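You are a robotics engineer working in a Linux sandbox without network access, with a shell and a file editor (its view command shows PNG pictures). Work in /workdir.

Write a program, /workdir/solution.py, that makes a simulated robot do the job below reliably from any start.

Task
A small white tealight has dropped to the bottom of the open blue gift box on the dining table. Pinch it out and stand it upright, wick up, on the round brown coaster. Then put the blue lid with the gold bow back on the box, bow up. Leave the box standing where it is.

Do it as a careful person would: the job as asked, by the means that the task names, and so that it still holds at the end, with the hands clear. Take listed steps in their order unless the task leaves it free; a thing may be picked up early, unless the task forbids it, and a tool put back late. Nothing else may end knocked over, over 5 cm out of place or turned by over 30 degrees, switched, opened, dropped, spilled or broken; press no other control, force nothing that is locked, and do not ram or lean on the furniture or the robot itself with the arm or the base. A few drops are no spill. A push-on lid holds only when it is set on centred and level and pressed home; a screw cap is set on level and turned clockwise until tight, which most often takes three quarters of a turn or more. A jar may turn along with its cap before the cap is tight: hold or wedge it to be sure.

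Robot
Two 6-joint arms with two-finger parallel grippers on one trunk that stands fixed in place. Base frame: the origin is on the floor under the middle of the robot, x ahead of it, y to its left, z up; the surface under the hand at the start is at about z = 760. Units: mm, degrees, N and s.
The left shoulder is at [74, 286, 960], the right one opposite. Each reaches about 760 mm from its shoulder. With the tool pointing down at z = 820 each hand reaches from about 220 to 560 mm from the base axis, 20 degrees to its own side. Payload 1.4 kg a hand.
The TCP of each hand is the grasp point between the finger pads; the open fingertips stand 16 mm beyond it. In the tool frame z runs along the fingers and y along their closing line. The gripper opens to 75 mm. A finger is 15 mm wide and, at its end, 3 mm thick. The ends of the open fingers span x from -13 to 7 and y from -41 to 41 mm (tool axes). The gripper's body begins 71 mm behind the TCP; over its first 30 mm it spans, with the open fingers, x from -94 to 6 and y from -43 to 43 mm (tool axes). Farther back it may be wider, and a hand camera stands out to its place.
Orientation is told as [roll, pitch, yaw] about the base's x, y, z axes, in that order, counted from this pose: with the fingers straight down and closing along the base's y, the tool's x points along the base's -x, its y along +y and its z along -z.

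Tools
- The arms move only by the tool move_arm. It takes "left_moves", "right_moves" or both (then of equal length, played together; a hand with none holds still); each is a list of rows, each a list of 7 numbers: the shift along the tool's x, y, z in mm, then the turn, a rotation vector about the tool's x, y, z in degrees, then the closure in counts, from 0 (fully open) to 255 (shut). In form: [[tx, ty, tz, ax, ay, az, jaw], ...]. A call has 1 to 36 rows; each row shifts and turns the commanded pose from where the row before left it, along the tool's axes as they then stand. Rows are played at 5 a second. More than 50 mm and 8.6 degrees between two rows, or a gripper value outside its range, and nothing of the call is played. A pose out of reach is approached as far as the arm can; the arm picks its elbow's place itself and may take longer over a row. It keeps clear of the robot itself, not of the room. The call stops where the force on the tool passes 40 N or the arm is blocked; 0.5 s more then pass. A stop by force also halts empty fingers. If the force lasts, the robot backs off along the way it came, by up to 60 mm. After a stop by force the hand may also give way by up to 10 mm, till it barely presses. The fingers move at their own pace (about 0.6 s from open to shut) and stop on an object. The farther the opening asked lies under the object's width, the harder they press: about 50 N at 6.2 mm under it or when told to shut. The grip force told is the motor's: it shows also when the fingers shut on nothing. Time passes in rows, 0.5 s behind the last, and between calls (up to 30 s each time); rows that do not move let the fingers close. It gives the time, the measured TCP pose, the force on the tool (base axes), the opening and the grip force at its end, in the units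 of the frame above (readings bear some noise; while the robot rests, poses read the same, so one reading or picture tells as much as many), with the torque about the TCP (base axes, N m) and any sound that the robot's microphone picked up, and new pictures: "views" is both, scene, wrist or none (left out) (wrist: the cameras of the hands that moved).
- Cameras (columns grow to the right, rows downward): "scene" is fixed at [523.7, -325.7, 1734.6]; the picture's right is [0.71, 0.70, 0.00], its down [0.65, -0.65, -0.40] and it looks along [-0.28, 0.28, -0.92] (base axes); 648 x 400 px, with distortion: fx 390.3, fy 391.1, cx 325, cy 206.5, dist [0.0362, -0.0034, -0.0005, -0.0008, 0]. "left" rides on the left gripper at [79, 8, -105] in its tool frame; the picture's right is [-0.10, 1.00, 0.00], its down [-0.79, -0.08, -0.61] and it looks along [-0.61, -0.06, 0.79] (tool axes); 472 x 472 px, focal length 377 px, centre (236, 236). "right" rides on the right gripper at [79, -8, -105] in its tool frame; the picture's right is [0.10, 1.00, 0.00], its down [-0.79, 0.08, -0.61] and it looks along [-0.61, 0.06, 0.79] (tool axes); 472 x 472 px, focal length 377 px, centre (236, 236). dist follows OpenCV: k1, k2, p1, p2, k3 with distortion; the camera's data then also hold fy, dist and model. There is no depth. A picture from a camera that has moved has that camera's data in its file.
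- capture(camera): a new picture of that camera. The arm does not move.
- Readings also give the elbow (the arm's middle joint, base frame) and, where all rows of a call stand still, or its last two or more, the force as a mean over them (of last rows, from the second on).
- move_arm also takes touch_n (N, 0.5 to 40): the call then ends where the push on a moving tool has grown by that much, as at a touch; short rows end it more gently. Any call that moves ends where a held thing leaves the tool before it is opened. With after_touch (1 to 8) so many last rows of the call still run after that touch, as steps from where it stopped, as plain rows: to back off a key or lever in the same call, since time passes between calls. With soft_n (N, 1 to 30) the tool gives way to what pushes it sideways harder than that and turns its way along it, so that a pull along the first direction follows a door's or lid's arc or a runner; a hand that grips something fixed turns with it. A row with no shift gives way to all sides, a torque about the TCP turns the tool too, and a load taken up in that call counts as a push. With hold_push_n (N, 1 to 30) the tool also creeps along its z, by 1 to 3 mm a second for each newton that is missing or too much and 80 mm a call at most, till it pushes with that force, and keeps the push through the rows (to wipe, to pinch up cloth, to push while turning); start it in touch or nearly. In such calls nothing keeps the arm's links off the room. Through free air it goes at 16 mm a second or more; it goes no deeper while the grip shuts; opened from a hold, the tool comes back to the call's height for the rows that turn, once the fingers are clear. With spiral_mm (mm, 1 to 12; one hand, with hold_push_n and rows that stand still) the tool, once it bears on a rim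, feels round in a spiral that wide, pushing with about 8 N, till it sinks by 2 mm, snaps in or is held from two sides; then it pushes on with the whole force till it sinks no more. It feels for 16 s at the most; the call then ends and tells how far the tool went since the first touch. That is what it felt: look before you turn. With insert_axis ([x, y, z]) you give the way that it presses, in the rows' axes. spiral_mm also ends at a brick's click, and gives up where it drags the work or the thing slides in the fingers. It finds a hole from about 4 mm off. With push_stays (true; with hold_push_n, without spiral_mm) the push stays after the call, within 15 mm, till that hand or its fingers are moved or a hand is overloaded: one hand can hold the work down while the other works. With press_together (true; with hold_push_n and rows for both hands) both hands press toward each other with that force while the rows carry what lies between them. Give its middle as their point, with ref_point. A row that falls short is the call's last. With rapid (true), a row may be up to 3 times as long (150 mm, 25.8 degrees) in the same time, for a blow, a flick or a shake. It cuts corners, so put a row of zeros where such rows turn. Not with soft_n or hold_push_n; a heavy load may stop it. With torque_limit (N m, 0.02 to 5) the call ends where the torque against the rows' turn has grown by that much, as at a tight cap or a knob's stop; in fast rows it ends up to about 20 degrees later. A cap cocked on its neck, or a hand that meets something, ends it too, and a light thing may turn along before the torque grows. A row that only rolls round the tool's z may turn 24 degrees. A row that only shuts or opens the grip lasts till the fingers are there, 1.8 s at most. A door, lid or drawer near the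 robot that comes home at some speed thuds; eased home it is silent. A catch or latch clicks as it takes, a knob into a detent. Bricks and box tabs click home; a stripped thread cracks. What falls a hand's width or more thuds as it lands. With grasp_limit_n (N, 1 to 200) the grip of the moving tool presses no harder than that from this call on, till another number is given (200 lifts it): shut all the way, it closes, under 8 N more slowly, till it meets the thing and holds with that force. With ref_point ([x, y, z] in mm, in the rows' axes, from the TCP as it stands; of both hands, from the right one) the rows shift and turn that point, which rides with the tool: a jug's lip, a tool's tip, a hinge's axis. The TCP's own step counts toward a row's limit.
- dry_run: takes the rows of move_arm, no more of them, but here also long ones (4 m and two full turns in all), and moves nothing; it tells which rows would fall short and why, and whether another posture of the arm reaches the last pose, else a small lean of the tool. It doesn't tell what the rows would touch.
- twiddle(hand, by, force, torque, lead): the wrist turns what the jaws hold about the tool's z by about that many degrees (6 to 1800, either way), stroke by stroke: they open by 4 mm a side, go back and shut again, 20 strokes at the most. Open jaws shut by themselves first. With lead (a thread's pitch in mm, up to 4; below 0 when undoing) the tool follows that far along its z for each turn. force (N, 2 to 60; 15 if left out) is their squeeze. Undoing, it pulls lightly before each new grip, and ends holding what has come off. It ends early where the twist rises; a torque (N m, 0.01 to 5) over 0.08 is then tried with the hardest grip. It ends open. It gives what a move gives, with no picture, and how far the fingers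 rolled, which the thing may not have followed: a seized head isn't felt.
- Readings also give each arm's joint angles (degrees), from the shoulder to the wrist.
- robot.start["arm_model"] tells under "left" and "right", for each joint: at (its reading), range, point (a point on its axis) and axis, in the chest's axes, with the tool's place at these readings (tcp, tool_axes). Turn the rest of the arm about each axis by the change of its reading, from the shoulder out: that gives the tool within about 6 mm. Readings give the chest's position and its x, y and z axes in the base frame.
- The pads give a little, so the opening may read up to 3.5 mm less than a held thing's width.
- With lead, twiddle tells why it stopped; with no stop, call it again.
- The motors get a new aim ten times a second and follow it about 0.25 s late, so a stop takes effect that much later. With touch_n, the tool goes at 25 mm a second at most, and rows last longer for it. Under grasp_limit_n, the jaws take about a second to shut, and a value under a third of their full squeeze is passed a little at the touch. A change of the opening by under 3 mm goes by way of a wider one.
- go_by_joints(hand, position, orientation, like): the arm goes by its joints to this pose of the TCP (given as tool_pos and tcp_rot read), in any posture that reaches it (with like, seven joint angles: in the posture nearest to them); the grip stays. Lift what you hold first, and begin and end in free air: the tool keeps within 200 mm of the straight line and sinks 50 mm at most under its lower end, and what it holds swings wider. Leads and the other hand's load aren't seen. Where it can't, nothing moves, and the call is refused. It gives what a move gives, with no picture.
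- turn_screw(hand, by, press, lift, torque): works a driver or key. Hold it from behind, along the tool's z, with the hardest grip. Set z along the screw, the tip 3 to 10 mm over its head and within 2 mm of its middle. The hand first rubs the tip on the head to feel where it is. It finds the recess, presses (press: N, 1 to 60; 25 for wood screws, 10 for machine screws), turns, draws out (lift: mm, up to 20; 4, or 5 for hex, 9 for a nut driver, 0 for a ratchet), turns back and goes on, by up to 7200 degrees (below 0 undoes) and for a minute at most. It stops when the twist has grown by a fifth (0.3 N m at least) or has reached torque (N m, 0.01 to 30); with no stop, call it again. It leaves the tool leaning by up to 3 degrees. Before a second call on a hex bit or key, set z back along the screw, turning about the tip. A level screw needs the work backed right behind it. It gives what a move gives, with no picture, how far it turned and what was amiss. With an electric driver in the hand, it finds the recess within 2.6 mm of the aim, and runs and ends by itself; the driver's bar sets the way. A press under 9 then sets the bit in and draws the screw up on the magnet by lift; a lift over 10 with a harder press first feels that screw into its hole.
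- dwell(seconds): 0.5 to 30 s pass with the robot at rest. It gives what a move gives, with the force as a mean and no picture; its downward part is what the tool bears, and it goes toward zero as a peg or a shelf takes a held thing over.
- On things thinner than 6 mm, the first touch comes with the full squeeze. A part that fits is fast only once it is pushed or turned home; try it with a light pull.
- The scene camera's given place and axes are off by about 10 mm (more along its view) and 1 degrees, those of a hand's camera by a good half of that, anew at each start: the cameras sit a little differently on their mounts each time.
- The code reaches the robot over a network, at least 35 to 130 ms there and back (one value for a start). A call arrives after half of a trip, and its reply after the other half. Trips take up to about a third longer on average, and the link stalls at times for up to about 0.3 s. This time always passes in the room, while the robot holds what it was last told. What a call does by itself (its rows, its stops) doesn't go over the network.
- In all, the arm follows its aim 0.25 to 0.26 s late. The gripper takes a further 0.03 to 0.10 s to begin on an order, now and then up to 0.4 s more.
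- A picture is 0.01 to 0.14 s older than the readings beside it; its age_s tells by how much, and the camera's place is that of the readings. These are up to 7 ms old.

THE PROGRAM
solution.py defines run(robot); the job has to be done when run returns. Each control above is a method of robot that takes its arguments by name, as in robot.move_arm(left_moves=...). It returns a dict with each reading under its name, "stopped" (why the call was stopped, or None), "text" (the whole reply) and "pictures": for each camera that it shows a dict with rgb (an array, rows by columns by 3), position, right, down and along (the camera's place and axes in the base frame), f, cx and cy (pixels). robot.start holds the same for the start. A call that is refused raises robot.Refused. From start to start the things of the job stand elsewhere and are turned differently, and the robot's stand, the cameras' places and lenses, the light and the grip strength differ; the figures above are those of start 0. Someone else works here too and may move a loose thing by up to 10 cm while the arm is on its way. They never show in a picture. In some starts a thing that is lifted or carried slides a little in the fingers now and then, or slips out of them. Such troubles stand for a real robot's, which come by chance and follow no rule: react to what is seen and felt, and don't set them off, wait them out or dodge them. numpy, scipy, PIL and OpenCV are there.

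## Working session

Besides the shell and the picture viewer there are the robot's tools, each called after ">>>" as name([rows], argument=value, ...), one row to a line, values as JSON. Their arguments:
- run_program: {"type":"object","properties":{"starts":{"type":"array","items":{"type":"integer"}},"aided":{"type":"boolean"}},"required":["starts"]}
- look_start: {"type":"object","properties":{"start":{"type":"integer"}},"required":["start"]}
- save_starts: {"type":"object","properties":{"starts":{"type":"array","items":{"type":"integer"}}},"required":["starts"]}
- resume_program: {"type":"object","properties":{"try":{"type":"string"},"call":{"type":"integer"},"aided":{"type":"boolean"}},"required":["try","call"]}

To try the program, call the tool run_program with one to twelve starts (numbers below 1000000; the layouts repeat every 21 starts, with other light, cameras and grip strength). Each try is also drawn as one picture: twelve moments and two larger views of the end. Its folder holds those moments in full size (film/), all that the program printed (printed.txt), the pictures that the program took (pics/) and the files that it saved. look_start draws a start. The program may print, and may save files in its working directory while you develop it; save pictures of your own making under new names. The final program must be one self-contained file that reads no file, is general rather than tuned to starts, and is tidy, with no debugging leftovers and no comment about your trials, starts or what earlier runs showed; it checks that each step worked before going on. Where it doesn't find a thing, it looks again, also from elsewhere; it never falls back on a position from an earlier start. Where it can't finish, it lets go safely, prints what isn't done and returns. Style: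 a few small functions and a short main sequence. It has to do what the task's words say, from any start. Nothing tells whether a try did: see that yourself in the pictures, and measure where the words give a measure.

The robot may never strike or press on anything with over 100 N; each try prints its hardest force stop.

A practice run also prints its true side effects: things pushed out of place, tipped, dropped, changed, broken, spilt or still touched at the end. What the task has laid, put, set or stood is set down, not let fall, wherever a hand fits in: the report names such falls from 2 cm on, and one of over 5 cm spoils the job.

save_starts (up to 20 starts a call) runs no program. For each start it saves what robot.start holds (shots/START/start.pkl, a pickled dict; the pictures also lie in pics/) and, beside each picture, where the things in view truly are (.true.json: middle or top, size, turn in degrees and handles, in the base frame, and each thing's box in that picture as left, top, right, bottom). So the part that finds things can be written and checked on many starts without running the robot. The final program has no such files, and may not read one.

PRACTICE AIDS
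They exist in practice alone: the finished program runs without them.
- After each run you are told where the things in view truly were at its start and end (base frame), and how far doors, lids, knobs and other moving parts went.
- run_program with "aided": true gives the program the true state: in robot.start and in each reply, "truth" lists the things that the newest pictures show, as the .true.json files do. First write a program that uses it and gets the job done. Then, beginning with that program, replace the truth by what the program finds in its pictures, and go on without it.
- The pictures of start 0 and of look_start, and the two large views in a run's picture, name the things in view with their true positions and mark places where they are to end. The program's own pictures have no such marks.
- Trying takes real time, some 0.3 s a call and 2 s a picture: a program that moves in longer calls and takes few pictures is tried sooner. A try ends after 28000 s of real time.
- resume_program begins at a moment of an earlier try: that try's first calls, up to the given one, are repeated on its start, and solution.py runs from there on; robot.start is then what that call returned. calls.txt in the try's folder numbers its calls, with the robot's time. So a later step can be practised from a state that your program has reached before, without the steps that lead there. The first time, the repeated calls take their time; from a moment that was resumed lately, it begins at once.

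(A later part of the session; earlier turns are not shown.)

View /workdir/dev/w.png

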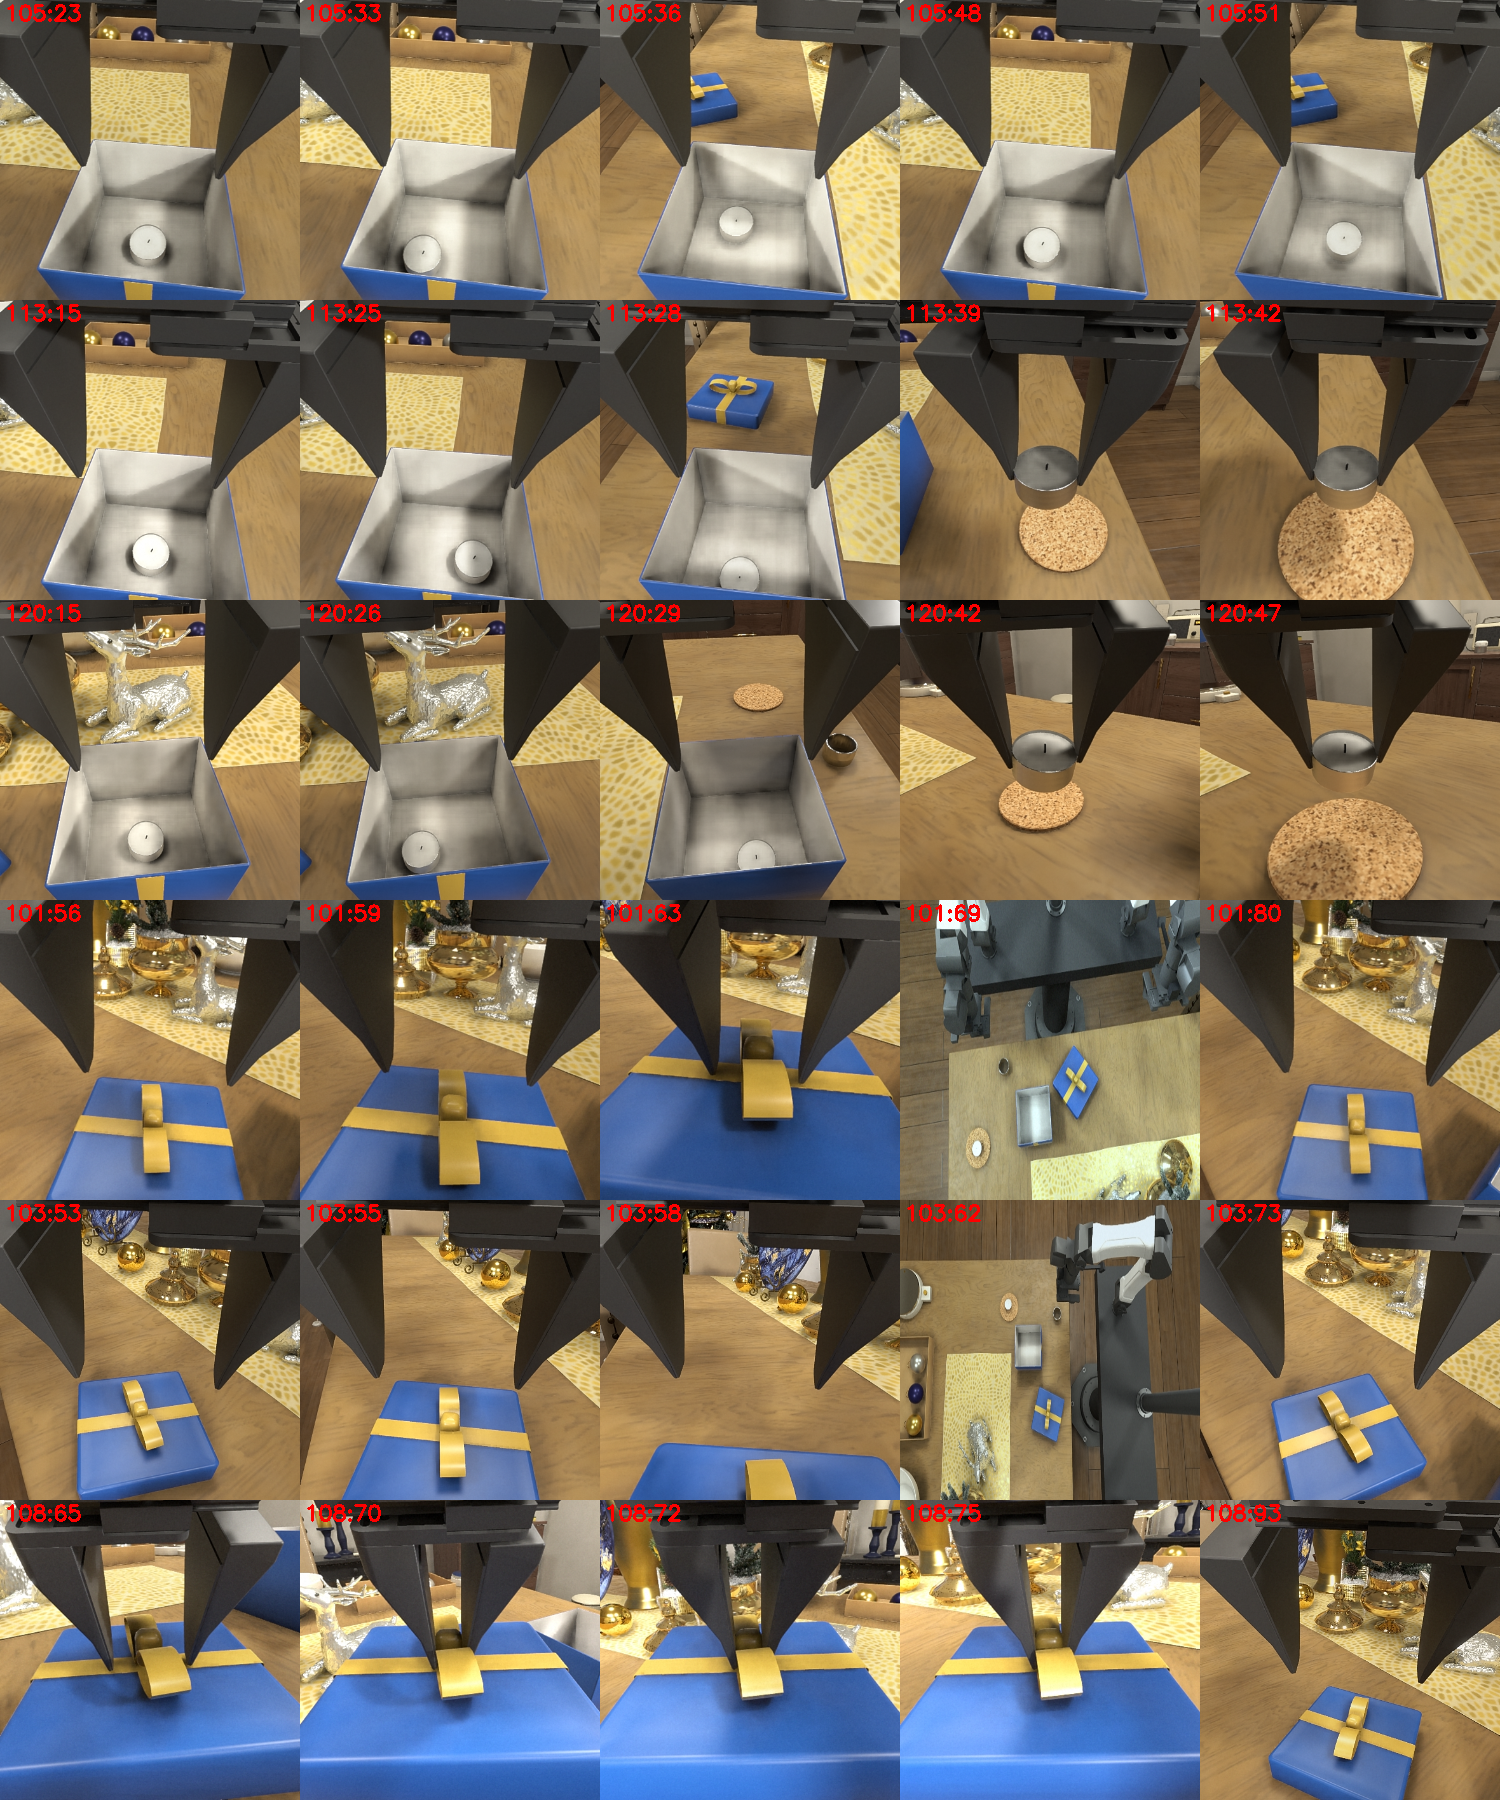

